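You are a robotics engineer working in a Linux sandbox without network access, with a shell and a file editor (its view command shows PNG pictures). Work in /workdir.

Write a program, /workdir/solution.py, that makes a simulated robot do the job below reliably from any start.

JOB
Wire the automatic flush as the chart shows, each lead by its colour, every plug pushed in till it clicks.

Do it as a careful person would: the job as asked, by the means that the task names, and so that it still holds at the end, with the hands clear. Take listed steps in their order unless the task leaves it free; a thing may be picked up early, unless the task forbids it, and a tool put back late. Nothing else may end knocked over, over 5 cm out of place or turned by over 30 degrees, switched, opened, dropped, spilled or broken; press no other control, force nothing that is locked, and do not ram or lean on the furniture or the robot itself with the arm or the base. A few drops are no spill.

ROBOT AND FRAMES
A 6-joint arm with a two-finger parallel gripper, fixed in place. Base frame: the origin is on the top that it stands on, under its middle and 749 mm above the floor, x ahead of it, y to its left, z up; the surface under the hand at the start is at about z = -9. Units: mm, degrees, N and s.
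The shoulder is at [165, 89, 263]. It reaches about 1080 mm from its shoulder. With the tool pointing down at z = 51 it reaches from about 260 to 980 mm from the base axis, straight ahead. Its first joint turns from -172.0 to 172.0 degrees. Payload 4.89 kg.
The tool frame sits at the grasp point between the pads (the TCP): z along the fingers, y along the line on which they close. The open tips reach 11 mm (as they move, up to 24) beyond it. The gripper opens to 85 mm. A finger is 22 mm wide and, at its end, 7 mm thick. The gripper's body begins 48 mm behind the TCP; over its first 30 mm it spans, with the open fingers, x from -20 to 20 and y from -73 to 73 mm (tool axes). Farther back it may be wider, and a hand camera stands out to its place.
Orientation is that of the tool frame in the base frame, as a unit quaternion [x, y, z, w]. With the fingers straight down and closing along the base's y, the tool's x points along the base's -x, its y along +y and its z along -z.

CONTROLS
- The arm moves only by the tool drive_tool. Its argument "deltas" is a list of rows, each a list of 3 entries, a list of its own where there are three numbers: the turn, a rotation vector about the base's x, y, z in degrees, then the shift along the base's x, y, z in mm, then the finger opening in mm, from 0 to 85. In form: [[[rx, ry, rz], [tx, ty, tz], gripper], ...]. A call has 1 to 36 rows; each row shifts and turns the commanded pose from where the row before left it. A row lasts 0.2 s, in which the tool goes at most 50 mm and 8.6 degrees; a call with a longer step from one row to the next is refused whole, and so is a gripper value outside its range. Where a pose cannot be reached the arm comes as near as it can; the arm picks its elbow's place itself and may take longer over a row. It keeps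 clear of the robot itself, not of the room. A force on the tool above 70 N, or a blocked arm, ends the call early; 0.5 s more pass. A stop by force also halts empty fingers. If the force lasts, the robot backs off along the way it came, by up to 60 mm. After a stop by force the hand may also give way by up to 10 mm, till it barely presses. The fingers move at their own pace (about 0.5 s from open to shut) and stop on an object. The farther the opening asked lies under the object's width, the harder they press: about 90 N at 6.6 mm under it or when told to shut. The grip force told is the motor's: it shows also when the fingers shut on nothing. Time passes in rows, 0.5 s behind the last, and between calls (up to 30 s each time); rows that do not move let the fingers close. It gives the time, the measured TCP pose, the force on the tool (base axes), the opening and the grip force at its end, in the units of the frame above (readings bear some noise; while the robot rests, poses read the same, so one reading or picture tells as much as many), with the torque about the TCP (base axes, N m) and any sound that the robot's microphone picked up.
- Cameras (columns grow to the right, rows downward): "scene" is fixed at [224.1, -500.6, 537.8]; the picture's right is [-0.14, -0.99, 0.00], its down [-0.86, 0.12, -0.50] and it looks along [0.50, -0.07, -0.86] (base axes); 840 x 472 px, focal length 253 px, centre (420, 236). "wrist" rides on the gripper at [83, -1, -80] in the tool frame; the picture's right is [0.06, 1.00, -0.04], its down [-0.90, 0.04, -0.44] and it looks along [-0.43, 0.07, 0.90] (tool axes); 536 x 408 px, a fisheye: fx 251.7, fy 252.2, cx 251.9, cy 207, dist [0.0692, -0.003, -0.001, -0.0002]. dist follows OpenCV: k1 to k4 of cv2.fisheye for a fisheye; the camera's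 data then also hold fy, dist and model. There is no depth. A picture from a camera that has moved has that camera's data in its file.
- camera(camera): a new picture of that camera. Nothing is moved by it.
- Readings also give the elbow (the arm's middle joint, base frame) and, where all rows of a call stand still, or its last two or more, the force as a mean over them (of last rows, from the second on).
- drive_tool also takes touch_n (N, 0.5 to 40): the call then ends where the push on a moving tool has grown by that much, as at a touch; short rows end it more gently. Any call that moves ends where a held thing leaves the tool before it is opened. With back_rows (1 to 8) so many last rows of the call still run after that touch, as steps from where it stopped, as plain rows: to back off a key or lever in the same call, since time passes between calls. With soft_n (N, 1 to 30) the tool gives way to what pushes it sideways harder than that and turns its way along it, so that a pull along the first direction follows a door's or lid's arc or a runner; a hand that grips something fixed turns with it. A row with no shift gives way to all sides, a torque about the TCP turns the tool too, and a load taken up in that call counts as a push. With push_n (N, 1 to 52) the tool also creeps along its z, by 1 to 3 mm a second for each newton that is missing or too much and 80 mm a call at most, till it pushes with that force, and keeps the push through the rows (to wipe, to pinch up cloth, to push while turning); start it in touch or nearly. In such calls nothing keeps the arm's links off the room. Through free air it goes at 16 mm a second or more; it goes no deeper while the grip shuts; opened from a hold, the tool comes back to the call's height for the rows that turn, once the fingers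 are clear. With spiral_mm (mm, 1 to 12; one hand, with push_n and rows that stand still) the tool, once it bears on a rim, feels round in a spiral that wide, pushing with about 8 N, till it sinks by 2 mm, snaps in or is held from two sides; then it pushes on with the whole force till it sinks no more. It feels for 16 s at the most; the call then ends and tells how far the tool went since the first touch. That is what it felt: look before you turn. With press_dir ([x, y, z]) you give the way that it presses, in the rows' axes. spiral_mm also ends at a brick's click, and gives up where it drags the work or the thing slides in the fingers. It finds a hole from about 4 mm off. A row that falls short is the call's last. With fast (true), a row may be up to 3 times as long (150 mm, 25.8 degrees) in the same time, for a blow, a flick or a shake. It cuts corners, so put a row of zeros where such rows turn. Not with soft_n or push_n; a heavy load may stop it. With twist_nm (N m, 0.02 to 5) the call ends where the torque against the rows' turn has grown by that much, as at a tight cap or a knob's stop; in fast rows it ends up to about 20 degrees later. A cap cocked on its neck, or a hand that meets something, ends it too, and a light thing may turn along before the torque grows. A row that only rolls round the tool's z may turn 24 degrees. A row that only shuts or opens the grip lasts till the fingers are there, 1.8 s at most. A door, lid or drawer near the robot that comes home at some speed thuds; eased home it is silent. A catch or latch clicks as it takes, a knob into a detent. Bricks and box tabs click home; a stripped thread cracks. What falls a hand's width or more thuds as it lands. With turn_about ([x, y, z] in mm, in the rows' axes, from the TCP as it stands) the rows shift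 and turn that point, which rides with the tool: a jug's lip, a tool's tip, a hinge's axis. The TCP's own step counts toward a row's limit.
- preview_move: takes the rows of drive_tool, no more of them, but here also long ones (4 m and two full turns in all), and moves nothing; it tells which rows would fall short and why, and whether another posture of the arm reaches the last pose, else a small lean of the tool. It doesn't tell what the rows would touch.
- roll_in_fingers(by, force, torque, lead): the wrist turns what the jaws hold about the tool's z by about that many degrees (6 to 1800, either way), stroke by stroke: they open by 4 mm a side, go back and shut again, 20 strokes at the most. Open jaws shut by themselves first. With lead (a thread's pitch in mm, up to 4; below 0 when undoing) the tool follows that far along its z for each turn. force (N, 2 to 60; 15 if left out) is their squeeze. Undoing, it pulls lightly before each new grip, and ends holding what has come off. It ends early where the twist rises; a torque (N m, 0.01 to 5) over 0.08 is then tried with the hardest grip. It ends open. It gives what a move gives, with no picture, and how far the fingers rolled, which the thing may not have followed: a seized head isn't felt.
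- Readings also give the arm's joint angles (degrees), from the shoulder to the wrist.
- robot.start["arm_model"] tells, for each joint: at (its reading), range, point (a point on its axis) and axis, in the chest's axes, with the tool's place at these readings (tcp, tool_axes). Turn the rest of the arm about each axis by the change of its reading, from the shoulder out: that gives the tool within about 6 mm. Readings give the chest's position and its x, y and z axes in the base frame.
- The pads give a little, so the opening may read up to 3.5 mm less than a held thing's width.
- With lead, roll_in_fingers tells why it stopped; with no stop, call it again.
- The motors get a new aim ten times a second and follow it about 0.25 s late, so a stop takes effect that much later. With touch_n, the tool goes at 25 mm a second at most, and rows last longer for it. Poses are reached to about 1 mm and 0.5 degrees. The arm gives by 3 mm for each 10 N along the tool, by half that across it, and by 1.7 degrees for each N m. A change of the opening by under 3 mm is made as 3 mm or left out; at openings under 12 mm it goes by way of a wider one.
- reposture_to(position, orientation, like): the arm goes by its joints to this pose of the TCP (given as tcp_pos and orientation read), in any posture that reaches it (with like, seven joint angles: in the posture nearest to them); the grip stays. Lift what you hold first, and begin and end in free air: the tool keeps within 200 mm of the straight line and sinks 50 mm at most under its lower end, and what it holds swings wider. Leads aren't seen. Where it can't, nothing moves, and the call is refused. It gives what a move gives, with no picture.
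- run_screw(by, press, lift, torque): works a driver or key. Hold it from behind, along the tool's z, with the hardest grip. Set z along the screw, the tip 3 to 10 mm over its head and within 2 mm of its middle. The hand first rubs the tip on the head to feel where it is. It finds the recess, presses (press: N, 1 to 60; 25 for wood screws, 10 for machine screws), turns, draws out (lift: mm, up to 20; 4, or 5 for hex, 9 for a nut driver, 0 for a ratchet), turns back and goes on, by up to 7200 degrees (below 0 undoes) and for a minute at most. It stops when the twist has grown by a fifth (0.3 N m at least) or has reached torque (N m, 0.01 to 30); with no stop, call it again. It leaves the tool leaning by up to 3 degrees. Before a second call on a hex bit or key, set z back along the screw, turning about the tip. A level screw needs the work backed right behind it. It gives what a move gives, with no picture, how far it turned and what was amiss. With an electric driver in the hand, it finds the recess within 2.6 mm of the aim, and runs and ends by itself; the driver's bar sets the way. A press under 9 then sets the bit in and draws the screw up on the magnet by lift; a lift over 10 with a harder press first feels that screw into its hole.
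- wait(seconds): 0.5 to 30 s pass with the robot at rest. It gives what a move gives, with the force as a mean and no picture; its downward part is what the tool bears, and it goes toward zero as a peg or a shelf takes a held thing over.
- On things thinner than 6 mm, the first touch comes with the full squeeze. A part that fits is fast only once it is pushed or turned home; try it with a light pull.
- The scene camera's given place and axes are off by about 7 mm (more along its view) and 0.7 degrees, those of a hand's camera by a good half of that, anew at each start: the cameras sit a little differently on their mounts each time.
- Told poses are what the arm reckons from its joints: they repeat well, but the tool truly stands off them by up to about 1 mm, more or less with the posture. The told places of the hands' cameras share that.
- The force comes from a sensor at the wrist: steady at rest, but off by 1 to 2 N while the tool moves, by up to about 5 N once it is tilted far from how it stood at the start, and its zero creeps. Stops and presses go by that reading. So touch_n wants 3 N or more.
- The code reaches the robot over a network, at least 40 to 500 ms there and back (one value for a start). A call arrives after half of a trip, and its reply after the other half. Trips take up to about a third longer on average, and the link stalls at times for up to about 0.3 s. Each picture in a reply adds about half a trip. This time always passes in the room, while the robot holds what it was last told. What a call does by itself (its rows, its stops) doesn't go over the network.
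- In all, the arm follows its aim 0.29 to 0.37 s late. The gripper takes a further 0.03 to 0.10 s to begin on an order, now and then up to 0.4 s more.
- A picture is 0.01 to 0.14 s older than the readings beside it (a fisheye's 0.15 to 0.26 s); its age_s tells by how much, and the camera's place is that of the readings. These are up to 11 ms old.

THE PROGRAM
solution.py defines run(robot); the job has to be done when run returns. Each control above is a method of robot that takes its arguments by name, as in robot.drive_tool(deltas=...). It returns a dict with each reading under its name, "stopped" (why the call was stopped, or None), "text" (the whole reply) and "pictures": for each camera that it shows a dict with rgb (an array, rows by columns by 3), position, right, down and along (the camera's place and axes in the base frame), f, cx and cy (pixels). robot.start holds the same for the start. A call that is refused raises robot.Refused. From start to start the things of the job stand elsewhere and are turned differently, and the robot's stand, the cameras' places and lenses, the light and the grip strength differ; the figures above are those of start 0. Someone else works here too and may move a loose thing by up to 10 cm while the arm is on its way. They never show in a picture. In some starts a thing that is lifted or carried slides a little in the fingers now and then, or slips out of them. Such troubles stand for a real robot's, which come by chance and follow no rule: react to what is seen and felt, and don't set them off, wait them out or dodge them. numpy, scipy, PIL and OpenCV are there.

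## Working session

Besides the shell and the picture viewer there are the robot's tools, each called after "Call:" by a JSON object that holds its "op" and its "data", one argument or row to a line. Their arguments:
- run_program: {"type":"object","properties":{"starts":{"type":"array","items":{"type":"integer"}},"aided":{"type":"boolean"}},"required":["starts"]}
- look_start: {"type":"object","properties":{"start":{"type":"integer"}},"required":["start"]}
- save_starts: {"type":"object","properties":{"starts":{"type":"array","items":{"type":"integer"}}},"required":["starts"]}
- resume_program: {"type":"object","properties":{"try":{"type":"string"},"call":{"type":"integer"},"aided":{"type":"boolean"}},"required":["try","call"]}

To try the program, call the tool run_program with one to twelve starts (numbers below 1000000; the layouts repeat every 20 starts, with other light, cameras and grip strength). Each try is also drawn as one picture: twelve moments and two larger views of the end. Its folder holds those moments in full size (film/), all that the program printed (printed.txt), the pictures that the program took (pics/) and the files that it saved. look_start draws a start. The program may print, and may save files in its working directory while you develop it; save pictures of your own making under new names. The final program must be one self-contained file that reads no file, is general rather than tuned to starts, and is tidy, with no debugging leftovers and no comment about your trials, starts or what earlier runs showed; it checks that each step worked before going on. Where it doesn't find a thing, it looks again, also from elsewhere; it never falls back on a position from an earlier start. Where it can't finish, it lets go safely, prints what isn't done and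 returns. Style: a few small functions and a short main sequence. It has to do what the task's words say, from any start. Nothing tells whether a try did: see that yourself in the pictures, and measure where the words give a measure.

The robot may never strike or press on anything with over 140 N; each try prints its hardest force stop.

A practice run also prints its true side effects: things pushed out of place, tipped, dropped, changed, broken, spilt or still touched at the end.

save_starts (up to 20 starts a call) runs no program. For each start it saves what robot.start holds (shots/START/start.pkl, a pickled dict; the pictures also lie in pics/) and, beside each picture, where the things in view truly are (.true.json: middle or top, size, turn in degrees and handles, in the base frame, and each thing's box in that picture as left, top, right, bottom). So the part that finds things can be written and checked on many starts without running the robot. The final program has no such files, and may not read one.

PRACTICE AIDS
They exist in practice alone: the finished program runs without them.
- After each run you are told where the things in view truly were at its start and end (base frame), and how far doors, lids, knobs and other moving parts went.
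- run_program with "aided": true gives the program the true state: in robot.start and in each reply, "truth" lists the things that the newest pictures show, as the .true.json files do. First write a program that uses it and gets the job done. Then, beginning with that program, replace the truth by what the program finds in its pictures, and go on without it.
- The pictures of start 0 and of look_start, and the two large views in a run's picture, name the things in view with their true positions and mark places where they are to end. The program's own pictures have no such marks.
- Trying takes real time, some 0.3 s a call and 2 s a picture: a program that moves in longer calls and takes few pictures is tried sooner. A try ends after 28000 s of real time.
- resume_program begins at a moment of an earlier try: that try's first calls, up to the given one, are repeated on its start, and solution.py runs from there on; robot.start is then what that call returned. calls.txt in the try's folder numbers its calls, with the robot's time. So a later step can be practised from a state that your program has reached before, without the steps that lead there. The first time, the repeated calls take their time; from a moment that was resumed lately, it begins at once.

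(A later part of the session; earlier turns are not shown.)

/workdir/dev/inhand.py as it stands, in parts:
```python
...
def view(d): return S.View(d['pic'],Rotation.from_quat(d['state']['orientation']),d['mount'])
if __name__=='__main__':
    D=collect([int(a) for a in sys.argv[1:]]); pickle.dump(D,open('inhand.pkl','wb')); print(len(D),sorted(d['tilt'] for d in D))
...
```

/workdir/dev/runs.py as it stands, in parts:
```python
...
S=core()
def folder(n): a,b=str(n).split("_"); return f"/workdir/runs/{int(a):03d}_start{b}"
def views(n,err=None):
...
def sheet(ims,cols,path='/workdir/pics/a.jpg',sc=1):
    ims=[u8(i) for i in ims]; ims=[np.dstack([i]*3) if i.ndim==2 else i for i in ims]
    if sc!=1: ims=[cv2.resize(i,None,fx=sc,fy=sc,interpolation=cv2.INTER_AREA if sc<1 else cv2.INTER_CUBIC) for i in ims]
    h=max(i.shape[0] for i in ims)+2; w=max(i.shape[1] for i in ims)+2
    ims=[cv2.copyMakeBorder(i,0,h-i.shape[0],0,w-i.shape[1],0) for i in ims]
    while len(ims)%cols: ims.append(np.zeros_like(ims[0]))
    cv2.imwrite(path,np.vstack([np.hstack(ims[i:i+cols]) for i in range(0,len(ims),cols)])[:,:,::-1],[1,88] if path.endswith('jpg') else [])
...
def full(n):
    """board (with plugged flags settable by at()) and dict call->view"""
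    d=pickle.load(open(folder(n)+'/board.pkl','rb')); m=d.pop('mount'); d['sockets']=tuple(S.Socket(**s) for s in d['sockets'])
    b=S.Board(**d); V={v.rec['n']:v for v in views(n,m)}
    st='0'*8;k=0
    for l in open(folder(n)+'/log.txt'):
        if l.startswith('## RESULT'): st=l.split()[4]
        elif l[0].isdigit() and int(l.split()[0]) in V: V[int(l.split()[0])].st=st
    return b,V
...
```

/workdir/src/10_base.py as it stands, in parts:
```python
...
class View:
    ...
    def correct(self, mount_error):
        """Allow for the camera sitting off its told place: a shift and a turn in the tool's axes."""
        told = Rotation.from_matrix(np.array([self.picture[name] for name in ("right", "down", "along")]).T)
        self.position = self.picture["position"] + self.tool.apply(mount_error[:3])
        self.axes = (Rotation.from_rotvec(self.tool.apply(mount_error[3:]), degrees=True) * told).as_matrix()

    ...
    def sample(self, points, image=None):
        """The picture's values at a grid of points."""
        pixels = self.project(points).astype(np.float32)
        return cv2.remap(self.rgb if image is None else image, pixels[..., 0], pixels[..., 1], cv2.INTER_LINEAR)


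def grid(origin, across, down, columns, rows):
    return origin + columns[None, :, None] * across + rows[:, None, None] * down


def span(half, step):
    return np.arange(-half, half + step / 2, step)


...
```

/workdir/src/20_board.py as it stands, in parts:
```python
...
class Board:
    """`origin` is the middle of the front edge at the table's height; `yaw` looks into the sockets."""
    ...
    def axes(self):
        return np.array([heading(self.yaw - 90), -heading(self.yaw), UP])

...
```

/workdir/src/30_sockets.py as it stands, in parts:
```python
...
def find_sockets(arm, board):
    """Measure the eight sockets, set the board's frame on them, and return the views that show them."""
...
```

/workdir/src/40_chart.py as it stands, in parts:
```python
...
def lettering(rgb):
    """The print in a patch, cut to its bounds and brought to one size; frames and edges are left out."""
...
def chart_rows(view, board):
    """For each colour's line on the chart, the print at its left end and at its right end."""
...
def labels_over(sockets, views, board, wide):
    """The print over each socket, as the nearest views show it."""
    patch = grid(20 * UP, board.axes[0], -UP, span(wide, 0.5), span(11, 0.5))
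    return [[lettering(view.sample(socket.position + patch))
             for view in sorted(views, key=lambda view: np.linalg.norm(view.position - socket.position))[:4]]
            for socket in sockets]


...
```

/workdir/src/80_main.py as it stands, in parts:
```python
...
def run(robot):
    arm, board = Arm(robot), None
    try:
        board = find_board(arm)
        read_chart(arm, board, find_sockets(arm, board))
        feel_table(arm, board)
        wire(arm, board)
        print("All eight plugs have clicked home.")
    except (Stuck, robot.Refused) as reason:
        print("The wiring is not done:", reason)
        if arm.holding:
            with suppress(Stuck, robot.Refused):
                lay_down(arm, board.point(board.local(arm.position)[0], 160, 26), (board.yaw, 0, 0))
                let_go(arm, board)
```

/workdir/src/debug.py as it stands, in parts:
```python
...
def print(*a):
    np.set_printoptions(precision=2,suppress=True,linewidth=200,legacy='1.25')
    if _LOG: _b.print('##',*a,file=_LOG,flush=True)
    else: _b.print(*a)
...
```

```bash
cd /workdir; cat src/10_base.py src/20_board.py src/30_sockets.py; cat src/debug.py
```

```text
"""Wire the automatic flush: find the board, read the chart, plug in every lead until it clicks."""
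from collections import defaultdict
from contextlib import suppress
from dataclasses import dataclass, replace
from functools import cache, partial
from itertools import permutations, product

import cv2
import numpy as np
from scipy import ndimage
from scipy.optimize import least_squares
from scipy.spatial.transform import Rotation

UP = np.array([0.0, 0.0, 1.0])
# Hue, its spread, and the saturation at which a pixel counts fully.
COLOURS = {"red": (0, 22, 0.42), "yellow": (48, 22, 0.46), "green": (138, 42, 0.33), "blue": (222, 32, 0.42)}
# A plug's proportions, in mm at a port spacing of 48 mm.
PORT_SPACING, RADIUS, HALF_BODY, PIN, RELIEF, CORD = 48.0, 7.0, 13.0, 9.0, 10.3, 4.0


class Stuck(Exception):
    """The job cannot go on."""


def heading(degrees):
    return np.array([np.cos(np.radians(degrees)), np.sin(np.radians(degrees)), 0.0])


def bearing(vector):
    return float(np.degrees(np.arctan2(vector[1], vector[0])))


def wrap(degrees):
    return (degrees + 180.0) % 360.0 - 180.0


def at_height(point, z):
    return np.array([point[0], point[1], z], float)


# ---------------------------------------------------------------- the arm

FINGERS_DOWN = Rotation.from_euler("y", 180, degrees=True)
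FIRST_AXIS = np.array([60.0, 0.0, 263.0])
SIDE_OFFSET, WRIST_OFFSET, HAND_LENGTH, ARM_LENGTH = 133.0, 100.0, 242.0, 817.0
WRIST_LIMIT, MAST_SIDES = 172.0, (-106.0, 50.0)


def attitude(yaw, pitch=0.0, roll=0.0):
    """Tool facing `yaw` with the camera behind it; pitch swings the fingers ahead, roll to the left."""
    return Rotation.from_euler("ZXY", [yaw, roll, -pitch], degrees=True) * FINGERS_DOWN


def posture(position, angles):
    """The first joint's angle at a pose, and how much length the arm has to spare there."""
    wrist = position - attitude(*angles).apply(UP) * HAND_LENGTH - FIRST_AXIS
    ahead = np.sqrt(max(wrist[0] ** 2 + wrist[1] ** 2 - SIDE_OFFSET ** 2, 1.0))
    return bearing(wrist) - bearing([ahead, SIDE_OFFSET]), ARM_LENGTH - np.hypot(ahead - WRIST_OFFSET, wrist[2])


def reachable(position, angles=(0, 0, 0)):
    first_joint, spare = posture(position, angles)
    return MAST_SIDES[0] < first_joint < MAST_SIDES[1] and 10 < spare < 620


def tip_length(opening):
    """How far the finger tips reach beyond the TCP."""
    return float(np.sqrt(57.5 ** 2 - (opening / 2 - 5.5) ** 2) - 32.7)


class Arm:
    def __init__(self, robot):
        self.robot, self.state = robot, robot.start
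        self.opening = 85.0
        self.mount_error = np.zeros(6)
        camera = robot.start["pictures"]["wrist"]
        self.eye, self.gaze = self.rotation.inv().apply([camera["position"] - self.position, camera["along"]])

    @property
    def position(self):
        return np.array(self.state["tcp_pos"], float)

    @property
    def rotation(self):
        return Rotation.from_quat(self.state["orientation"])

    @property
    def angles(self):
        """Yaw, pitch and roll; the yaw counts whole turns as the last joint does."""
        yaw, roll, pitch = (self.rotation * FINGERS_DOWN.inv()).as_euler("ZXY", degrees=True)
        joints = self.state["joint angles"]
        return np.array([joints[0] - joints[-1] + wrap(yaw - joints[0] + joints[-1]), -pitch, roll])

    @property
    def force(self):
        return np.array(self.state.get("mean force", self.state["ft_force"]), float)

    @property
    def holding(self):
        return self.opening == 0 and self.state["width"] > 0.2

    @property
    def heard_click(self):
        return any(sound in str(self.state.get("heard")) for sound in ("snap", "click"))

    def drive(self, steps, **options):
        rows = [[[float(a) for a in turn], [float(a) for a in shift], float(self.opening)] for turn, shift in steps]
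        for first in range(0, len(rows), 36):
            self.state = self.robot.drive_tool(deltas=rows[first:first + 36], **options)
            if self.state["stopped"]:
                return False
        return True

    def shift(self, offset, step=25.0, **options):
        count = max(1, int(np.ceil(np.linalg.norm(offset) / step)))
        return self.drive([(np.zeros(3), np.asarray(offset) / count)] * count, **options)

    def nudge(self, turn, offset):
        return self.drive([(turn.as_rotvec(degrees=True) / 4, offset / 4)] * 4)

    def grip(self, opening):
        self.opening = opening
        self.shift(np.zeros(3))
        return self.state["width"]

    def move(self, position, yaw, pitch=0.0, roll=0.0, step=45.0, within=3.0, **options):
        """Go straight to a pose, turning the way that the last joint allows."""
        middle = posture(position, (yaw, pitch, roll))[0]
        goal = np.array([middle + np.clip(wrap(yaw - middle), -WRIST_LIMIT, WRIST_LIMIT), pitch, roll])
        for _ in range(3):
            start, offset = self.angles, position - self.position
            count = int(max(np.linalg.norm(offset) / step, np.abs(goal - start).sum() / 8.4)) + 1
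            way = [attitude(*angles) for angles in np.linspace(start, goal, count + 1)]
            if not self.drive([((b * a.inv()).as_rotvec(degrees=True), offset / count)
                               for a, b in zip(way, way[1:])], **options):
                return False
            if np.linalg.norm(position - self.position) < within:
                return True
        return np.linalg.norm(position - self.position) < 3.0

    def look(self):
        return View(self.robot.camera(camera="wrist")["pictures"]["wrist"], self.rotation, self.mount_error)

    def look_from(self, position, yaw, pitch=0.0, roll=0.0):
        """A picture from a pose, or from as near to it as the arm reaches."""
        while posture(position, (yaw, pitch, roll))[1] < 15:
            position = position - 10 * heading(bearing(position - FIRST_AXIS))
        self.move(position, yaw, pitch, roll)
        self.shift(np.zeros(3))
        return self.look()

    def look_at(self, target, distance, yaw, pitch=0.0, roll=0.0):
        return self.look_from(target - attitude(yaw, pitch, roll).apply(self.eye + distance * self.gaze),
                              yaw, pitch, roll)


# ---------------------------------------------------------------- pictures

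class View:
    """A white-balanced fisheye picture and the place that it was taken from."""

    def __init__(self, picture, tool, mount_error):
        self.picture, self.tool = picture, tool
        self.focal = np.array([picture["f"], picture["fy"]])
        self.centre = np.array([picture["cx"], picture["cy"]])
        rgb = np.asarray(picture["rgb"], np.float32)
        grey = rgb.mean(axis=2)
        self.rgb = rgb / np.median(rgb[grey >= np.percentile(grey, 65)], axis=0)
        self.correct(mount_error)

    def correct(self, mount_error):
        """Allow for the camera sitting off its told place: a shift and a turn in the tool's axes."""
        told = Rotation.from_matrix(np.array([self.picture[name] for name in ("right", "down", "along")]).T)
        self.position = self.picture["position"] + self.tool.apply(mount_error[:3])
        self.axes = (Rotation.from_rotvec(self.tool.apply(mount_error[3:]), degrees=True) * told).as_matrix()

    def stretch(self, angle):
        return 1 + sum(k * angle ** (2 * n + 2) for n, k in enumerate(self.picture["dist"]))

    def project(self, points):
        local = (points - self.position) @ self.axes
        radius = np.hypot(local[..., 0], local[..., 1]) + 1e-9
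        angle = np.minimum(np.arctan2(radius, local[..., 2]), 1.6)
        return self.centre + self.focal * local[..., :2] * (angle * self.stretch(angle) / radius)[..., None]

    def ray(self, pixels):
        flat = (pixels - self.centre) / self.focal
        angle = radius = np.linalg.norm(flat, axis=-1, keepdims=True) + 1e-9
        for _ in range(8):
            angle = radius / self.stretch(angle)
        return np.concatenate([flat * np.sin(angle) / radius, np.cos(angle)], axis=-1) @ self.axes.T

    def on_plane(self, pixel, point, normal):
        ray = self.ray(pixel)
        return self.position + ray * ((point - self.position) @ normal) / (ray @ normal)

    def sample(self, points, image=None):
        """The picture's values at a grid of points."""
        pixels = self.project(points).astype(np.float32)
        return cv2.remap(self.rgb if image is None else image, pixels[..., 0], pixels[..., 1], cv2.INTER_LINEAR)


def grid(origin, across, down, columns, rows):
    return origin + columns[None, :, None] * across + rows[:, None, None] * down


def span(half, step):
    return np.arange(-half, half + step / 2, step)


def hue_and_saturation(rgb):
    hue = cv2.cvtColor(rgb, cv2.COLOR_RGB2HSV)[..., 0]
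    return hue, np.ptp(rgb, axis=2) / (rgb.max(axis=2) + 0.06)


def colour_masks(rgb):
    hue, saturation = hue_and_saturation(rgb)
    return {colour: np.clip(1.5 * saturation / full - 0.5, 0, 1) * (np.abs(wrap(hue - middle)) < spread)
            for colour, (middle, spread, full) in COLOURS.items()}


# ---------------------------------------------------------------- the board

@dataclass
class Board:
    """`origin` is the middle of the front edge at the table's height; `yaw` looks into the sockets."""
    origin: np.ndarray
    yaw: float
    length: float
    scale: float = 1.0
    sockets: tuple = ()

    @property
    def axes(self):
        return np.array([heading(self.yaw - 90), -heading(self.yaw), UP])

    def point(self, right, out, up):
        return self.origin + np.array([right, out, up]) @ self.axes

    def local(self, points):
        return (points - self.origin) @ self.axes.T


def woodiness(view):
    hue, saturation = hue_and_saturation(view.rgb)
    return (np.clip((saturation - 0.10) / 0.15, 0, 1) * (np.abs(hue - 33) < 27)).astype(np.float32)


def plank_score(top):
    """How much wood a strip as wide as the board holds, beginning at each row."""
    inside = ndimage.uniform_filter1d(top, 22, axis=0, origin=-10)
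    beside = ndimage.uniform_filter1d(top, 8, axis=0)
    return np.sqrt(inside.clip(0)) - np.roll(beside, 6, axis=0) - np.roll(beside, -28, axis=0)


def edge_score(top):
    return (top - np.roll(top, 2, axis=0)).clip(0)


def spot_board(view, middle, yaws, rate):
    """The long straight strip of wood that faces the robot, and how well it shows."""
    wood, steps, best = woodiness(view), span(700, 4.0), (0.0, None)
    for yaw in yaws:
        points = grid(at_height(middle, 0), heading(yaw - 90), heading(yaw), steps, steps)
        top = view.sample(points, wood)
        score = ndimage.uniform_filter1d(rate(top) * (points @ heading(yaw) > 100), 200, axis=1, mode="constant")
        row, column = np.unravel_index(score.argmax(), score.shape)
        if score[row, column] > best[0]:
            strip = (top[row:row + 5].max(axis=0) > 0.5) & (np.abs(steps - steps[column]) < 520)
            runs = ndimage.label(ndimage.binary_closing(strip, np.ones(60)) | strip)[0]
            ends = points[row, runs == np.bincount(runs, strip).argmax()][[0, -1]]
            best = score[row, column], Board(ends.mean(axis=0), yaw, np.linalg.norm(ends[1] - ends[0]))
    return best


def find_board(arm):
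    """Look round from high up, then again from straight before the board."""
    first = np.clip(bearing(arm.position), -65, 40)
    arm.shift(UP * max(0.0, 380 - arm.position[2]), 45)
    arm.move(at_height(heading(first) * min(np.hypot(*arm.position[:2]), 760), 400), arm.angles[0])
    for direction in [first] + sorted(range(-80, 41, 40), key=lambda other: abs(abs(other - first) - 40)):
        view = arm.look_from(at_height(460 * heading(direction), 480), direction, -10)
        score, board = spot_board(view, 600 * heading(direction), direction + span(130, 2.0), plank_score)
        print('rough', score, board)  # dbg
        for _ in range(3):
            if score < 0.12:
                break
            view, before = arm.look_from(board.point(0, 190, 370), board.yaw, 10), board
            score, board = spot_board(view, board.origin, board.yaw + span(20, 0.25), edge_score)
            print(score, board)  # dbg
            if score > 0.55 and board.length > 600 and np.linalg.norm(board.origin - before.origin) < 70:
                return board
    raise Stuck("the board was not found")


# ---------------------------------------------------------------- the sockets

@dataclass(eq=False)
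class Socket:
    position: np.ndarray
    colour: str = ""
    plugged: bool = False


def socket_templates():
    """A dark hole in a pale case, and a bright rim in a dark one, at 0.5 mm a pixel."""
    radius = np.hypot(*np.meshgrid(span(8, 0.5), span(8, 0.5)))
    hole = -np.clip((3.2 - radius) / 2.0 + 0.5, 0, 1)
    return hole.astype(np.float32), (np.exp(-(radius - 3.5) ** 2 / 1.4) + 0.3 * hole).astype(np.float32)


def peak(score):
    """Column and row of the highest value, to a fraction of a pixel."""
    padded = np.pad(score, 1, mode="reflect")
    row, column = np.unravel_index(score.argmax(), score.shape)
    lines = padded[row + 1, column:column + 3], padded[row:row + 3, column + 1]
    return np.array([column, row]) + [(a - c) / (2 * min(a - 2 * b + c, -1e-9)) for a, b, c in lines]


def spot_sockets(view, board, middle, wide, high, count=1):
    """The likeliest sockets on the upright plane through `middle`."""
    points = grid(middle, board.axes[0], UP, span(wide + 8, 0.5), span(high + 8, 0.5))
    grey = cv2.GaussianBlur(np.sqrt(view.sample(points).mean(axis=2)), (0, 0), 0.8)
    score = np.max([cv2.matchTemplate(grey, shape, cv2.TM_CCOEFF_NORMED) for shape in socket_templates()], axis=0)
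    found = []
    while len(found) < count and score.max() > 0.68:
        column, row = peak(score)
        found.append(middle + (column / 2 - wide) * board.axes[0] + (row / 2 - high) * UP)
        score[:, max(0, int(column) - 60):int(column) + 60] = 0
    return sorted(found, key=lambda point: point @ board.axes[0])


def triangulate(arm, board, views, sockets):
    """Fit the sockets and the camera's mounting to all views; None unless they agree and form a row."""
    for radius in (14, 4):
        seen = [(view, index, view.project(point)) for view in views for index, socket in enumerate(sockets)
                if np.linalg.norm(socket - view.position) < 330
                for point in spot_sockets(view, board, socket, radius, radius)]

        def misfit(values):
            for view in views:
                view.correct(values[:6])
            places = values[6:].reshape(-1, 3)
            return np.concatenate([view.project(places[index]) - pixel for view, index, pixel in seen]
                                  + [values[:3] / 10, values[3:6], (values[6:] - np.ravel(sockets)) / 1000])

        fit = least_squares(misfit, np.r_[arm.mount_error, np.ravel(sockets)], loss="soft_l1", f_scale=0.5)
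        errors = np.linalg.norm(misfit(fit.x)[:2 * len(seen)].reshape(-1, 2), axis=1)
        sockets = fit.x[6:].reshape(-1, 3)
    support = np.bincount([index for _, index, _ in seen], errors < 1.5, len(sockets))
    print('mount', fit.x[:6], 'rms', np.sqrt(np.mean(errors ** 2)).round(2), errors.max().round(2), support)  # dbg
    if support.min() < 2 or np.linalg.svd(sockets - sockets.mean(axis=0))[1][1] > 4:
        return None
    arm.mount_error = fit.x[:6]
    return sockets


def find_sockets(arm, board):
    """Measure the eight sockets, set the board's frame on them, and return the views that show them."""
    views = []
    for swing, nearer in ((0, 0), (7, 12), (-7, -25)):
        guesses = []
        for side, count, poses in ((0, 4, ((0, 45, 230), (-40, 25, 230), (0, 0, 200), (40, 25, 230))),
                                   (-1, 2, ((5, 25, 200), (30, 30, 225), (-20, 15, 215))),
                                   (1, 2, ((-5, 25, 200), (20, 15, 215), (-30, 30, 225)))):
            middle = board.point(side * board.length * 0.34, 0, 47)
            fresh = [arm.look_at(middle + 8 * UP, distance - nearer, board.yaw + turn + swing, pitch)
                     for turn, pitch, distance in poses]
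            guesses += max((spot_sockets(view, board, middle, 125, 22, count) for view in fresh), key=len)
            views += fresh
        guesses.sort(key=lambda point: point @ board.axes[0])
        places = triangulate(arm, board, views, guesses) if len(guesses) == 8 else None
        if places is not None:
            board.sockets = tuple(Socket(place) for place in places)
            board.yaw = bearing(places[-1] - places[0]) + 90
            board.scale = np.linalg.norm(places[5] - places[2]) / (3 * PORT_SPACING)
            board.origin = places.mean(axis=0) - 50 * UP
            return views
    raise Stuck("the sockets were not found")




# ---- development log
import pickle as _pickle
_STD=('stopped', 'text', 'time_s', 'tcp_pos', 'orientation', 'ft_force', 'torque', 'width', 'gripper_force', 'joint angles', 'elbow', "joints allow a turn about the tool's z of", 'chest position', 'chest axes', 'truth', 'pictures','mean force')
_LOG=None
import builtins as _b, sys as _sys
def print(*a):
    np.set_printoptions(precision=2,suppress=True,linewidth=200,legacy='1.25')
    if _LOG: _b.print('##',*a,file=_LOG,flush=True)
    else: _b.print(*a)
class _Spy:
    def __init__(s,r): s.r=r; s.start=r.start; s.n=0; s.last=r.start; s.pics=[]; s.Refused=r.Refused
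    def __getattr__(s,name):
        def call(**kw):
            r=getattr(s.r,name)(**kw); s.n+=1
            f=_sys._getframe(1); who=[]
            while f and f.f_code.co_name!='run': who.append(f.f_code.co_name); f=f.f_back
            who='/'.join(w for w in who[::-1] if w!='drive')
            if name=='camera':
                p=dict(r['pictures'][kw['camera']]); p.pop('rgb')
                s.pics.append(dict(n=s.n,who=who,cam=kw['camera'],pic=p,state={k:v for k,v in s.last.items() if k not in('pictures','text','truth')},truth=r.get('truth')))
                _pickle.dump(s.pics,open('views.pkl','wb'))
                _b.print(s.n,'PIC',len(s.pics)-1,who,file=_LOG,flush=True)
            elif 'tcp_pos' in r:
                s.last=r
                _b.print(s.n,who,r['time_s'],r['tcp_pos'],'q7',r['joint angles'][-1],'F',r.get('mean force',r['ft_force']),'T',((Rotation.from_quat(r['orientation'])*FINGERS_DOWN.inv()).as_euler('ZXY',degrees=True)[[0,2,1]]*[1,-1,1]).round(1).tolist() if 'push' in who else '','g',round(r['gripper_force']),'w',r['width'],(r['stopped'] or '')[:60],{k:r[k] for k in r if k not in _STD and not k.startswith('stopped')} or '',file=_LOG,flush=True)
            return r
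        return call
_run=run
def run(robot):
    global _LOG
    _LOG=open('log.txt','w')
    try: _run(_Spy(robot))
    except Exception:
        import traceback; print('CRASH',traceback.format_exc())
```

```bash
cd /workdir; cat src/50_leads.py src/60_grasp.py
```

```text
# ---------------------------------------------------------------- the leads on the table

PLAIN = 1.1  # the likeness from which on a plug's outline is beyond doubt


@dataclass(eq=False)
class Plug:
    """`centre` is the middle of the coloured body; the pin points along `yaw`."""
    colour: str
    centre: np.ndarray
    yaw: float
    likeness: float = 0.0


def half_width(along):
    """Half the width of a plug's coloured part, along it from the middle of its body."""
    return np.interp(along, [-HALF_BODY - RELIEF, -HALF_BODY - 0.1, -HALF_BODY, HALF_BODY, HALF_BODY + 0.1],
                     [CORD / 2, RADIUS / 2, RADIUS, RADIUS, 0])


@cache
def plug_pattern():
    """Points on and around a plug, weighted by whether its colour belongs there; a full match gives 1.4."""
    along, across = (axis.ravel() for axis in np.meshgrid(np.arange(-29.5, 20), span(10.5, 1.0)))
    outside = np.abs(across) - half_width(along)
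    zones = (((outside < 0) & (along > -HALF_BODY), 1.0), ((outside < 0) & (along < -HALF_BODY), 0.4),
             ((along > HALF_BODY + 0.5) & (outside < 6), -0.4),
             ((outside > 0.4) & (outside < 4.5) & (along < HALF_BODY) & (along > -22), -0.5))
    weights = sum(zone * total / zone.sum() for zone, total in zones)
    return np.c_[along, across][weights != 0], weights[weights != 0]


def likeness(colour_at, centres, yaw, scale):
    """How much like a plug the colour looks around each centre."""
    shape, weights = plug_pattern()
    return colour_at(centres[:, None] + scale * shape @ [heading(yaw), heading(yaw + 90)]) @ weights


def free_sockets(board, colour=None):
    return [socket for socket in board.sockets if not socket.plugged and colour in (None, socket.colour)]


def used_sockets(board, colour=None):
    return [socket for socket in board.sockets if socket.plugged and colour in (None, socket.colour)]


class Tabletop:
    """The table before the board as one view shows it, a millimetre to the pixel, and the loose plugs on it."""
    WIDE, DEEP = 560, 520

    def __init__(self, view, board):
        self.view, self.board = view, board
        self.points = grid(board.point(0, 0, RADIUS), *board.axes[:2], span(self.WIDE, 1.0), np.arange(self.DEEP))
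        rgb = view.sample(self.points)
        self.rgb = rgb  # dbg
        self.masks = colour_masks(rgb)
        self.coloured = sum(self.masks.values())
        self.bare = (self.coloured < 0.3) & (rgb.mean(axis=2) > 0.4)
        for mask in self.masks.values():
            mask[:3] = 0
            bulky = cv2.erode(np.uint8(mask > 0.3), np.ones((31, 31)))
            mask[cv2.dilate(bulky, np.ones((65, 65))) > 0] = 0
        self.plugs = [plug for colour in COLOURS if free_sockets(board, colour) for plug in self.find_plugs(colour)]

    def at(self, image, points):
        local = self.board.local(points)
        return ndimage.map_coordinates(image, [local[..., 1], local[..., 0] + self.WIDE], np.float32, order=1)

    def flatten(self, point, height=RADIUS):
        """The point just above the table that is in line with the camera and a given one."""
        return self.view.on_plane(self.view.project(point), self.board.point(0, 0, height), UP)

    def bridged(self, colour):
        """A colour's mask, carried on under the cords that cross it."""
        mask = self.masks[colour]
        crossed = cv2.dilate(self.coloured - mask, np.ones((5, 5))) > 0.3
        disc = cv2.getStructuringElement(cv2.MORPH_ELLIPSE, (15, 15))
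        return np.where(crossed, cv2.morphologyEx(mask, cv2.MORPH_CLOSE, disc), mask)

    def find_plugs(self, colour):
        mask, board, plugs = self.bridged(colour), self.board, []
        match = partial(likeness, partial(self.at, mask), scale=board.scale)
        seeds = self.points[::2, ::2][cv2.blur(mask, (9, 9))[::2, ::2] > 0.72]
        for socket, out in product(used_sockets(board, colour), range(0, 60, 8)):
            seeds = seeds[np.linalg.norm(seeds - self.flatten(socket.position + out * board.axes[1]), axis=1) > 14]
        seeds, yaws = seeds[::len(seeds) // 1500 + 1], np.arange(0.0, 360.0, 10.0)
        scores = np.array([match(seeds, yaw) for yaw in yaws])
        while len(plugs) < len(free_sockets(board, colour)) and scores.max(initial=0) > 0.85:
            turn, seed = np.unravel_index(scores.argmax(), scores.shape)
            near = grid(seeds[seed], *board.axes[:2], span(2, 0.4), span(2, 0.4)).reshape(-1, 3)
            turns = yaws[turn] + span(9, 1.0)
            fine = np.array([match(near, yaw) for yaw in turns])
            weights = np.exp((fine - fine.max()) / 0.005)
            centre, yaw = np.average(near, 0, weights.sum(axis=0)), np.average(turns, 0, weights.sum(axis=1))
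            plugs.append(Plug(colour, centre, yaw, fine.max()))
            scores[:, (np.abs((seeds - centre) @ heading(yaw)) < 22)
                   & (np.abs((seeds - centre) @ heading(yaw + 90)) < 9)] = 0
        return plugs

    def follow_cord(self, plug):
        """Places along a plug's cord: the point on the table, the cord's direction, the way to the plug."""
        mask = cv2.GaussianBlur(self.masks[plug.colour], (0, 0), 1.5)
        point, yaw = plug.centre - 20 * heading(plug.yaw), plug.yaw + 180
        for length in range(25, 560, 5):
            turns = yaw + span(33, 3.0)
            rays = point + np.array([heading(turn) for turn in turns])[:, None] * np.arange(3, 16)[:, None]
            scores = self.at(mask, rays).mean(axis=1) - 0.002 * np.abs(turns - yaw)
            if scores.max() < 0.04:
                return
            yaw = turns[scores.argmax()]
            point = point + 5 * heading(yaw)
            yield self.flatten(point, CORD / 2) - CORD / 2 * UP, yaw, length

    def cord_ends(self):
        """Where the cords of half-plugged leads are lost from sight, in place of their hidden plugs."""
        board = self.board
        for socket in used_sockets(board):
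            if free_sockets(board, socket.colour):
                start = Plug(socket.colour, self.flatten(socket.position + 25 * board.axes[1]), board.yaw)
                for point, yaw, _ in list(self.follow_cord(start))[20:][-1:]:
                    yield Plug(socket.colour, self.flatten(point + CORD / 2 * UP), yaw)

    def others(self, plug):
        """A mask of all the loose plugs but one, with their pins."""
        mask = np.zeros_like(self.coloured)
        for other in set(self.plugs) - {plug}:
            offset = (self.points - other.centre) / self.board.scale
            along, across = offset @ heading(other.yaw), offset @ heading(other.yaw + 90)
            mask[(np.abs(across) < np.maximum(half_width(along), 3)) & (np.abs(along - 2) < HALF_BODY + PIN - 2)] = 1
        return mask

    def tethered(self, but=None):
        """A mask of the leads that hang from a socket."""
        return sum((self.masks[colour] for colour in COLOURS if colour != but and used_sockets(self.board, colour)),
                   np.zeros_like(self.coloured))

    def room(self):
        """How far each pixel is from anything but bare table."""
        return cv2.distanceTransform(np.uint8(ndimage.median_filter(self.bare, 3)), cv2.DIST_L2, 3)

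    def beside(self, image, point, yaw, along, across):
        """How many square millimetres of a mask lie in two strips, one on either side of a line."""
        sides = np.r_[np.arange(*across), -np.arange(*across)]
        return np.sum(self.at(image, grid(point, heading(yaw), heading(yaw + 90), np.arange(*along), sides)) > 0.3)


def overview(arm, board, turn=0):
    """The table from above, from the first of several places that shows a loose plug plainly."""
    places, tops = [(0, 120), (0, 280), (220, 120), (-220, 120), (380, 240), (-380, 240)], []
    arm.opening = 23.0
    for right, out in np.roll(places, -turn, axis=0):
        if reachable(board.point(right, out, 330)):
            top = Tabletop(arm.look_from(board.point(right, out, 330), board.yaw, -10), board)
            print('seen', [(p.colour, *board.local(p.centre)[:2].round(), round(wrap(p.yaw - board.yaw)), round(p.likeness, 2)) for p in top.plugs])  # dbg
            if any(plug.likeness > PLAIN for plug in top.plugs):
                return top
            top.plugs = top.plugs or list(top.cord_ends())
            tops.append(top)
    if not tops:
        raise Stuck("the table before the board is out of reach")
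    return max(tops, key=lambda top: max((plug.likeness for plug in top.plugs), default=-1))


def close_up(arm, board, plug):
    """A near view of a plug, and the plug as that shows it; None if it isn't there."""
    right, out, _ = board.local(plug.centre)
    top = Tabletop(arm.look_from(board.point(right, max(out - 55, 45), 145), board.yaw), board)
    return top, min((seen for seen in top.plugs
                     if seen.colour == plug.colour and np.linalg.norm(seen.centre - plug.centre) < 40),
                    key=lambda seen: np.linalg.norm(seen.centre - plug.centre), default=None)


def feel_table(arm, board):
    """Set the board's frame at the table's height, by a touch on a bare spot."""
    top = overview(arm, board)
    spots = np.array(list(filter(reachable, top.points[100:280:10, 360:-360:10].reshape(-1, 3))))
    spot = spots[top.at(top.room(), spots).argmax()]
    if not arm.move(spot + 45 * UP, board.yaw) or arm.shift(-60 * UP, 2.0, touch_n=4):
        raise Stuck("the table was not felt")
    print('table', arm.position[2] - tip_length(arm.opening), 'guess', board.origin[2])  # dbg
    board.origin[2] = arm.position[2] - tip_length(arm.opening)
    arm.shift(100 * UP)


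# ---------------------------------------------------------------- taking hold

GAP = 9.0  # how much wider than a plug the fingers open
NOSE = 21.5  # how far a plug's body stands out ahead of the TCP, so that the hand clears the cases
# The corners of the fingers, knuckles, gripper, camera and wrist in the tool's axes, from the finger tips.
HAND = np.array([(x, side * y, -z) for side in (-1, 1) for ends, y, z in (
    ((-11, 11), 19, 0), ((-20, 20), 44, 45), ((-20, 20), 60, 75), ((-20, 20), 68, 100), ((-38, 103), 22, 88),
    ((-50, 50), 50, 270)) for x in ends], float)
LEANS = sorted(product((0, 12, -12, 25, -25), (0, 7, -7, 14, -14)), key=lambda lean: abs(lean[0]) + 2 * abs(lean[1]))


@dataclass
class Grasp:
    """Only a firm grasp is fit for plugging in; `cord` is the way from the fingers to the plug."""
    tips: np.ndarray
    angles: tuple
    width: float
    firm: bool = False
    cord: float = 0.0
    effort: float = 0.0

    @property
    def position(self):
        return self.tips - attitude(*self.angles).apply(UP) * tip_length(self.width)


def hand_fits(board, grasp):
    """Whether the arm gets there, with the hand clear of the cases and of the plugs that stand in them."""
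    _, out, up = board.local(grasp.tips + attitude(*grasp.angles).apply(HAND)).T
    if np.any(out < np.interp(up, (88, 100, 155, 165), (3, -9, -9, -70))):
        return False
    axes = np.array([heading(grasp.angles[0]), heading(grasp.angles[0] + 90)])
    standing = [socket.position + out * board.axes[1] for socket in used_sockets(board) for out in (15, 40)]
    return (reachable(grasp.position, grasp.angles)
            and not any(np.all(np.abs(axes @ (point - grasp.tips)) < (28, 52)) for point in standing))


def firm_grasp(top, plug):
    """An upright grasp, deep on the plug's body; None unless the plug lies free."""
    board, width = top.board, 2 * RADIUS * top.board.scale
    tips = at_height(plug.centre - (NOSE - HALF_BODY * board.scale) * heading(plug.yaw), board.origin[2] + 1.6)
    grasp = Grasp(tips, (plug.yaw, 0, 0), width, firm=True)
    clutter = top.beside(top.coloured + top.others(plug), tips, plug.yaw, (-12, 28), (width / 2 + 2.5, width / 2 + 13))
    return grasp if clutter < 6 and hand_fits(board, grasp) else None


def holds(top, plug):
    """Upright grasps on the plug's upper half, above any loose cords, and along its own cord."""
    width, others, tethered = 2 * RADIUS * top.board.scale, top.others(plug), top.tethered()
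    covered = top.beside(top.coloured - top.masks[plug.colour], plug.centre, plug.yaw, (-12, 12), (0.5, 4)) > 5
    for ahead in (0, -7, 7, -13, 13) if plug.likeness else ():
        tips = at_height(plug.centre + ahead * heading(plug.yaw), top.board.origin[2] + CORD + 0.3)
        fenced = top.beside(tethered, tips, plug.yaw, (-18, 15), (width / 2 + 3, width / 2 + 14)) > 11
        if top.beside(others, tips, plug.yaw, (-12, 13), (width / 2, width / 2 + 13)) < 3:
            yield Grasp(tips, (plug.yaw, 0, 0), width, effort=abs(ahead) + 250 * covered + 130 * fenced)
    clutter = top.coloured + others
    for point, yaw, length in list(top.follow_cord(plug))[3:]:
        crowded = top.beside(clutter, point, yaw, (-12, 13), (6, 17)) > 11
        yield Grasp(point + 0.3 * UP, (yaw + 180, 0, 0), CORD, cord=length, effort=length + 330 * crowded)


def times_near(point, tried):
    return sum(np.linalg.norm(point - other) < 25 for other in tried)


def loose_grasp(top, plug, tried):
    """The easiest grasp that will do to move a plug, away from places tried in vain; the hand leans if need be."""
    grasps = [replace(grasp, effort=grasp.effort + 150 * times_near(grasp.tips, tried)) for grasp in holds(top, plug)]
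    for grasp, (pitch, roll), turn in product(sorted(grasps, key=lambda grasp: grasp.effort), LEANS, (0, 180)):
        leaning = replace(grasp, tips=grasp.tips + 11 * abs(np.sin(np.radians(pitch))) * UP,
                          angles=(grasp.angles[0] + turn, pitch, roll / (2 if grasp.cord or abs(pitch) > 20 else 1)))
        if hand_fits(top.board, leaning):
            return leaning
    return None


def take(arm, grasp):
    """Lower the open fingers with care and shut them; True if they hold something of the right width."""
    arm.opening, goal = max(grasp.width + GAP, 17.0), grasp.position
    if (arm.move(goal + 120 * UP, *grasp.angles) and arm.move(goal + 70 * UP, *grasp.angles)
            and arm.move(goal + 20 * UP, *grasp.angles, within=1.5, touch_n=5)):
        arm.move(goal, *grasp.angles, step=2.5, within=1.2, touch_n=4)
    slack = 1.3 if grasp.firm else 4.0
    return abs(arm.position[2] - goal[2]) < slack and abs(arm.grip(0.0) - grasp.width) < slack and arm.holding


def free_place(top, plug, grasp):
    """Where to bring the TCP so that the plug, which trails behind the fingers, comes to lie in the open."""
    board, hand = top.board, grasp.position - at_height(grasp.tips, top.points[0, 0, 2])
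    places = top.points[130:390:12, 130:-130:12].reshape(-1, 3)
    ways = np.linalg.norm(places - plug.centre, axis=1) + 1e-6
    ends = plug.centre + (places - plug.centre) * np.clip(1 - grasp.cord / ways, 0, 1)[:, None]
    crossed = top.at(top.tethered(but=plug.colour), np.linspace(grasp.tips, places, 150)).max(axis=0)
    room = top.room()
    merit = (np.minimum(top.at(room, ends), 40) + np.minimum(top.at(room, places), 25) - 20 * crossed
             + np.minimum(board.local(ends)[:, 1], 130) - 0.06 * ways
             + [1000 * reachable(place + hand, grasp.angles) for place in places])
    for socket in used_sockets(board, plug.colour):
        merit -= 2 * np.clip(np.linalg.norm(places - socket.position, axis=1) + grasp.cord - 400, 0, None)
    return places[merit.argmax()] + hand


def lay_down(arm, place, angles):
    """Lift what the fingers hold over the hanging cords to a place, or as far as it will go, and lower it there."""
    if arm.move(at_height(arm.position, place[2] + 60), *arm.angles, touch_n=5):
        arm.move(place + 60 * UP, *angles, touch_n=5)
    if arm.holding and arm.move(at_height(arm.position, place[2] + 12), *arm.angles, touch_n=5):
        arm.move(at_height(arm.position, place[2] + 1), *arm.angles, step=2.5, touch_n=4)


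def let_go(arm, board):
    """Open the fingers and rise with care; where a cord hangs on to them, give it slack and tip it off."""
    arm.grip(2 * RADIUS * board.scale + GAP)
    arm.shift(50 * UP, touch_n=5)
    if board.local(arm.position)[1] > 85 or abs(wrap(arm.angles[0] - board.yaw)) < 2:
        arm.grip(70.0)
    for swing in (0, 70, -70, 0):
        if arm.shift(UP * (300 - board.local(arm.position)[2]), touch_n=5):
            return
        right, out, up = board.local(arm.position)
        arm.move(board.point(right, max(out - 50, 90), max(up - 40, 110)), board.yaw + swing, 25, touch_n=12)
        arm.grip(85.0)
    raise Stuck("a cord has caught on the hand")
```

```bash
cd /workdir; cat src/70_insert.py; ls runs | tail -150 | tr '\n' ' '; ls dev
```

```text
# ---------------------------------------------------------------- plugging in

STIFFNESS = 3.0  # newtons for each millimetre that the arm is told to go into something
HARDEST_PUSH = 56.0
ROCKS = (1, 2, 4, 7, 10, 13, 16, 19, 22, 25)  # degrees: a plug whose cord lifts its tail is taken nose down
SLID_THROUGH = 15.0  # the TCP comes this near to a socket only where the plug slides in the fingers
LOOSE = 3.5  # a plug that stands out by this much is not home
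AIMS = ((0, 0), (0, 2.7), (0, -2.7), (2.7, 0), (-2.7, 0), (0, 5.4))


def facing(board, socket):
    """The tool's angles at a socket, with the least roll about the plug's axis at which the arm reaches it."""
    def spare(angles):
        return min(40, posture(socket.position - attitude(*angles).apply([-NOSE, 0, 19]), angles)[1])
    return max(((board.yaw, 0, roll) for roll in sorted(range(-40, 41, 5), key=abs)), key=spare)


def body_end(view, colour, rim, forward):
    """How far ahead of `rim` the top of a plug's body ends; None if no such plug shows there."""
    steps = span(16, 0.25)
    rgb = view.sample(grid(rim, forward, np.cross(UP, forward), steps, span(1.5, 0.5))).mean(axis=0, keepdims=True)
    if colour_masks(rgb)[colour][0, :16].mean() < 0.4:
        return None
    tint = rgb[0] / (rgb[0].sum(axis=1, keepdims=True) + 1e-6) - 1 / 3
    body = np.median(tint[:32], axis=0)
    return steps[np.cumsum(np.clip(tint @ body / (body @ body) - 0.6, -0.3, 0.15)).argmax()]


def carry(arm, board, goal, angles):
    """Lift the plug, draw it away from the board and bring it to a pose, stopping if its cord catches."""
    right, out, _ = board.local(arm.position)
    start, height = arm.angles, board.local(goal)[2]
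    return (arm.move(board.point(right, out, height), *start, touch_n=7)
            and (out > 100 or arm.move(board.point(right, 110, height), *start, touch_n=7))
            and arm.move(goal, *angles, touch_n=7) and arm.holding)


def push_home(arm, board, socket, entered=False):
    """Push in, yielding sideways and raising the plug's nose where it jams; True if it clicked."""
    forward, rest, (yaw, pitch, roll) = heading(board.yaw), arm.force, facing(board, socket)
    arm.shift(20 * forward, 2.0, touch_n=4)
    touched, clicked, rocks = arm.position, arm.heard_click, list(ROCKS[:3] if entered else ROCKS)
    aim, turned = arm.position, arm.rotation
    for _ in range(28):
        load, lever = arm.force - rest, arm.position - socket.position
        push, entered = -load @ forward, entered or (arm.position - touched) @ forward > 0.9
        if clicked or not rocks or not arm.holding or -lever @ forward < SLID_THROUGH or push > 16 and not entered:
            break
        if push > HARDEST_PUSH - 14:
            pitch = rocks.pop(0)
        turn = attitude(yaw, pitch, roll) * arm.rotation.inv()
        shift = (min(HARDEST_PUSH - push, 8) * forward + 0.6 * (load + push * forward)) / STIFFNESS
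        shift += turn.apply(lever) - lever
        if not arm.nudge(turn, shift):
            return arm.heard_click
        aim, turned, clicked = aim + shift, turn * turned, arm.heard_click
    if clicked and arm.shift(1.5 * forward):
        aim += 1.5 * forward
    print('push', clicked, 'force', ((rest - arm.force) @ forward).round(1), 'touch', board.local(touched), 'end', board.local(arm.position), 'pitch', pitch)  # dbg
    if not arm.state["stopped"]:
        arm.nudge(arm.rotation * turned.inv(), arm.position - aim)
    return clicked or arm.heard_click


def press_from_behind(arm, board, socket):
    """Push in a plug that hangs in its socket, with the fingers shut behind its body; True if it clicked."""
    angles, behind = facing(board, socket), (2 * HALF_BODY + PIN) * board.scale + 11
    grasp = Grasp(socket.position + attitude(*angles).apply([behind, 0, 6]), angles, CORD + 1)
    return take(arm, grasp) and push_home(arm, board, socket, entered=True)


def insert(arm, board, socket, seat):
    """Offer the held plug to the socket, round about its middle if need be; True if it clicked home."""
    angles, outward = facing(board, socket), board.axes[1]
    for aside, up in AIMS:
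        if not (arm.holding and arm.move(seat + (aside, 17, up) @ board.axes, *angles, within=1.0, touch_n=25)):
            break
        if push_home(arm, board, socket):
            return True
        if arm.holding and (arm.position - socket.position) @ outward < SLID_THROUGH + 1:
            let_go(arm, board)
            if press_from_behind(arm, board, socket):
                return True
            break
        arm.shift(25 * outward, 4.0)
    arm.shift(25 * outward, 4.0)
    arm.shift(50 * outward + 18 * UP, touch_n=7)
    return False


def plug_in(arm, board, socket):
    """Carry the plug just taken to a socket, see that it still sits right in the fingers, and insert it."""
    depth = arm.position[2] - board.origin[2] - RADIUS * board.scale
    angles, outward = facing(board, socket), board.axes[1]
    seat = socket.position - attitude(*angles).apply([-NOSE, 0, depth])
    if not carry(arm, board, seat + 90 * outward + 18 * UP, angles):
        return False
    rim = arm.position + arm.rotation.apply([-NOSE, 0, depth - RADIUS * board.scale])
    slid = body_end(arm.look(), socket.colour, rim, -outward)
    print('nose', slid, 'depth', depth, 'roll', angles[2], 'seat', board.local(seat))  # dbg
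    return (slid is not None and abs(slid) < 4.5 and arm.move(seat + 19 * outward + 18 * UP, *angles, touch_n=7)
            and insert(arm, board, socket, seat))


def choose_socket(top, plug):
    """Of a lead's free sockets, the one that neither drags its other plug along nor hangs over it."""
    mates = [other.centre for other in top.plugs if other.colour == plug.colour and other is not plug] or [plug.centre]
    return min(free_sockets(top.board, plug.colour),
               key=lambda socket: abs(np.linalg.norm(socket.position - mates[0]) - 220))


def standing_out(arm, board, socket):
    """By how much the plug in a socket stands out, from a picture; None if there is no plug."""
    gaps = np.arange(-4, 14, 0.5)
    centres = socket.position + 0.6 * RADIUS * UP + np.outer(gaps + HALF_BODY * board.scale, board.axes[1])
    found = []
    for aside in (0, 45, -45):
        view = arm.look_from(socket.position + (aside, 25, 125) @ board.axes, *facing(board, socket))
        scores = likeness(lambda at: colour_masks(view.sample(at))[socket.colour], centres, board.yaw, board.scale)
        print('gap', board.sockets.index(socket), gaps[scores.argmax()], scores.max().round(2))  # dbg
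        if scores.max() > 0.7:
            found.append(gaps[scores > scores.max() - 0.03].mean())
            if found[-1] < LOOSE:
                break
    return min(found, default=None)


def check_sockets(arm, board):
    """Look at every socket: note those that are empty, and press on any plug that may not be home."""
    for socket in board.sockets:
        gap = standing_out(arm, board, socket)
        if gap is None:
            socket.plugged = False
        elif gap >= LOOSE or not socket.plugged:
            clicked = press_from_behind(arm, board, socket)
            withstood = arm.holding and (arm.position - socket.position) @ board.axes[1] > 2 * HALF_BODY
            socket.plugged = clicked or withstood and (socket.plugged or gap < LOOSE)
            let_go(arm, board)
    arm.shift(UP * (300 - board.local(arm.position)[2]))


002_start0 003_start0 004_start0 006_start0 006_start3 006_start4 006_start6 007_start40 007_start41 007_start42 007_start43 007_start44 007_start45 007_start47 007_start48 007_start49 007_start6 008_start40 008_start41 008_start42 008_start43 008_start44 008_start45 009_start40 009_start43 009_start44 009_start45 010_start40 010_start43 010_start44 010_start45 011_start40 011_start41 011_start43 011_start45 011_start47 011_start49 011_start53 011_start55 012_start40 012_start42 012_start43 012_start45 012_start46 012_start50 012_start51 012_start52 013_start40 014_start52 015_start40 015_start42 015_start43 015_start45 015_start46 015_start47 015_start50 015_start53 016_start46 017_start46 018_start46 019_start46 020_start40 021_start52 022_start46 023_start61 023_start62 023_start64 023_start65 023_start68 023_start72 023_start74 023_start76 023_start77 023_start78 023_start79 cal7.pkl
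cam.py
crop.py
ed.py
inhand.pkl
inhand.py
lg.sh
mkres.py
mont.py
prof.py
prof2.py
raw.sh
runs.py
show.py
sm.py
t1.py
t10.py
t2.py
t3.py
t4.py
t5.py
t6.py
t7.py
t8.py
t9.py
tv.py
```

```bash
cd /workdir/dev; cat > t11.py <<'EOF'
from runs import *
import re,sys
class FakeArm:
    def __init__(s,V): s.V=V; s.i=0; s.mount_error=np.zeros(6); s.position=np.array([400.,-300,400]); s.angles=np.zeros(3)
    def nxt(s):
        v=s.V[s.i]; s.i+=1; v.correct(s.mount_error); return v
    def look_at(s,*a,**k): return s.nxt()
    def look_from(s,*a,**k): return s.nxt()
    def shift(s,*a,**k): pass
    def move(s,*a,**k): pass
def replay(n):
    V=views(n)
    L=open(folder(n)+'/log.txt').read()
    m=re.findall(r'Board\(origin=array\(\[(.*?)\]\), yaw=(.*?), length=(.*?),',L)[-1]
    b=S.Board(np.array([float(x) for x in m[0].split(',')]),float(m[1]),float(m[2]))
    a=FakeArm([v for v in V if 'find_sockets' in v.rec['who']])
    vs=S.find_sockets(a,b)
    C=[v for v in V if 'read_chart' in v.rec['who']]
    for v in C: v.correct(a.mount_error)
    return b,vs,C
if __name__=='__main__':
    b,vs,C=replay(sys.argv[1])
    ims=[]
    patch = S.grid(20 * S.UP, b.axes[0], -S.UP, S.span(12, 0.5), S.span(11, 0.5))
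    rows=S.chart_rows(C[0],b)
    def sh(x): return cv2.resize(np.clip(x*8+.4,0,1).astype(np.float32),(49,45))
    for s in b.sockets[2:6]:
        for v in sorted(vs, key=lambda view: np.linalg.norm(view.position - s.position))[:4]:
            p=v.sample(s.position+patch); ims+= [p,sh(S.lettering(p))]
    for r in rows: ims+=[sh(r[0])]
    for y in 80+96*np.arange(4): ims.append(cv2.resize(C[0].page[y-38:y+38,25:90],(49,45)))
    sheet(ims,8,sc=2.5)
    labels=S.labels_over(b.sockets[2:6], vs, b, 12)
    print(np.array([[max(np.sum(r[0] * seen) for seen in label) for label in labels] for r in rows]))
EOF
python t11.py 23_79
```

```text
mount [ 5.26  2.67 -7.73 -0.01 -0.22  0.14] rms 0.13 0.29 [3. 6. 5. 4. 4. 5. 6. 3.]
[[0.59 0.82 0.64 0.08]
 [0.64 0.52 0.8  0.67]
 [0.61 0.65 0.94 0.48]
 [0.44 0.48 0.64 0.92]]
```

View /workdir/pics/a.jpg

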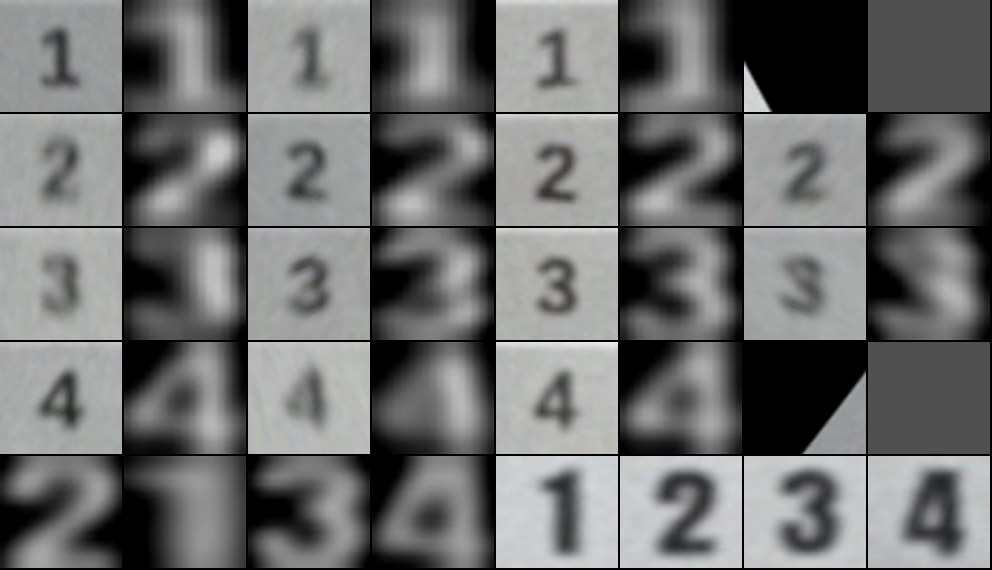

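```bash
cd /workdir/dev; cat > t12.py <<'EOF'
from t11 import *
import os,io,contextlib
from multiprocessing import Pool
seen={}
for d in sorted(glob.glob('/workdir/runs/0*')):
    n=d.split('/')[-1]; k,s=n.split('_start')
    if os.path.exists(d+'/log.txt') and 'read_chart' in open(d+'/log.txt').read(): seen[int(s)]=f"{int(k)}_{s}"
def one(n):
  try:
    with contextlib.redirect_stdout(io.StringIO()): b,vs,C=replay(n)
    out={}
    for key,socks,wide in(('num',b.sockets[2:6],12),('word',b.sockets[:2]+b.sockets[6:],44)):
        patch = S.grid(20 * S.UP, b.axes[0], -S.UP, S.span(wide, 0.5), S.span(11, 0.5))
        out[key]=[[v.sample(s.position+patch) for v in sorted(vs, key=lambda view: np.linalg.norm(view.position - s.position))[:4]] for s in socks]
    out['pages']=[]
    for c in C:
        if S.chart_rows(c,b): out['pages'].append(c.page)
    return n,out
  except Exception as e: print(n,repr(e)); return n,None
with Pool(4) as p: R=dict(p.map(one,[seen[s] for s in sorted(seen,key=lambda s:(s%20,s))]))
R={k:v for k,v in R.items() if v}
pickle.dump(R,open('charts.pkl','wb'))
print({k:len(v['pages']) for k,v in R.items()})
sheet([lab(cv2.resize(v['pages'][0],None,fx=.33,fy=.33,interpolation=cv2.INTER_AREA),k) for k,v in R.items() if v['pages']],6)
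EOF
nproc; time python t12.py
```

```text
2
{'12_40': 1, '11_41': 1, '23_61': 1, '12_42': 1, '23_62': 1, '12_43': 1, '10_44': 1, '23_64': 1, '12_45': 1, '23_65': 1, '12_46': 1, '11_47': 1, '23_68': 1, '11_49': 1, '12_50': 1, '12_51': 1, '12_52': 1, '23_72': 1, '11_53': 1, '23_74': 1, '11_55': 1, '23_76': 1, '23_77': 1, '23_78': 1, '23_79': 5}
real	0m25.156s
user	0m45.902s
sys	0m2.294s
```

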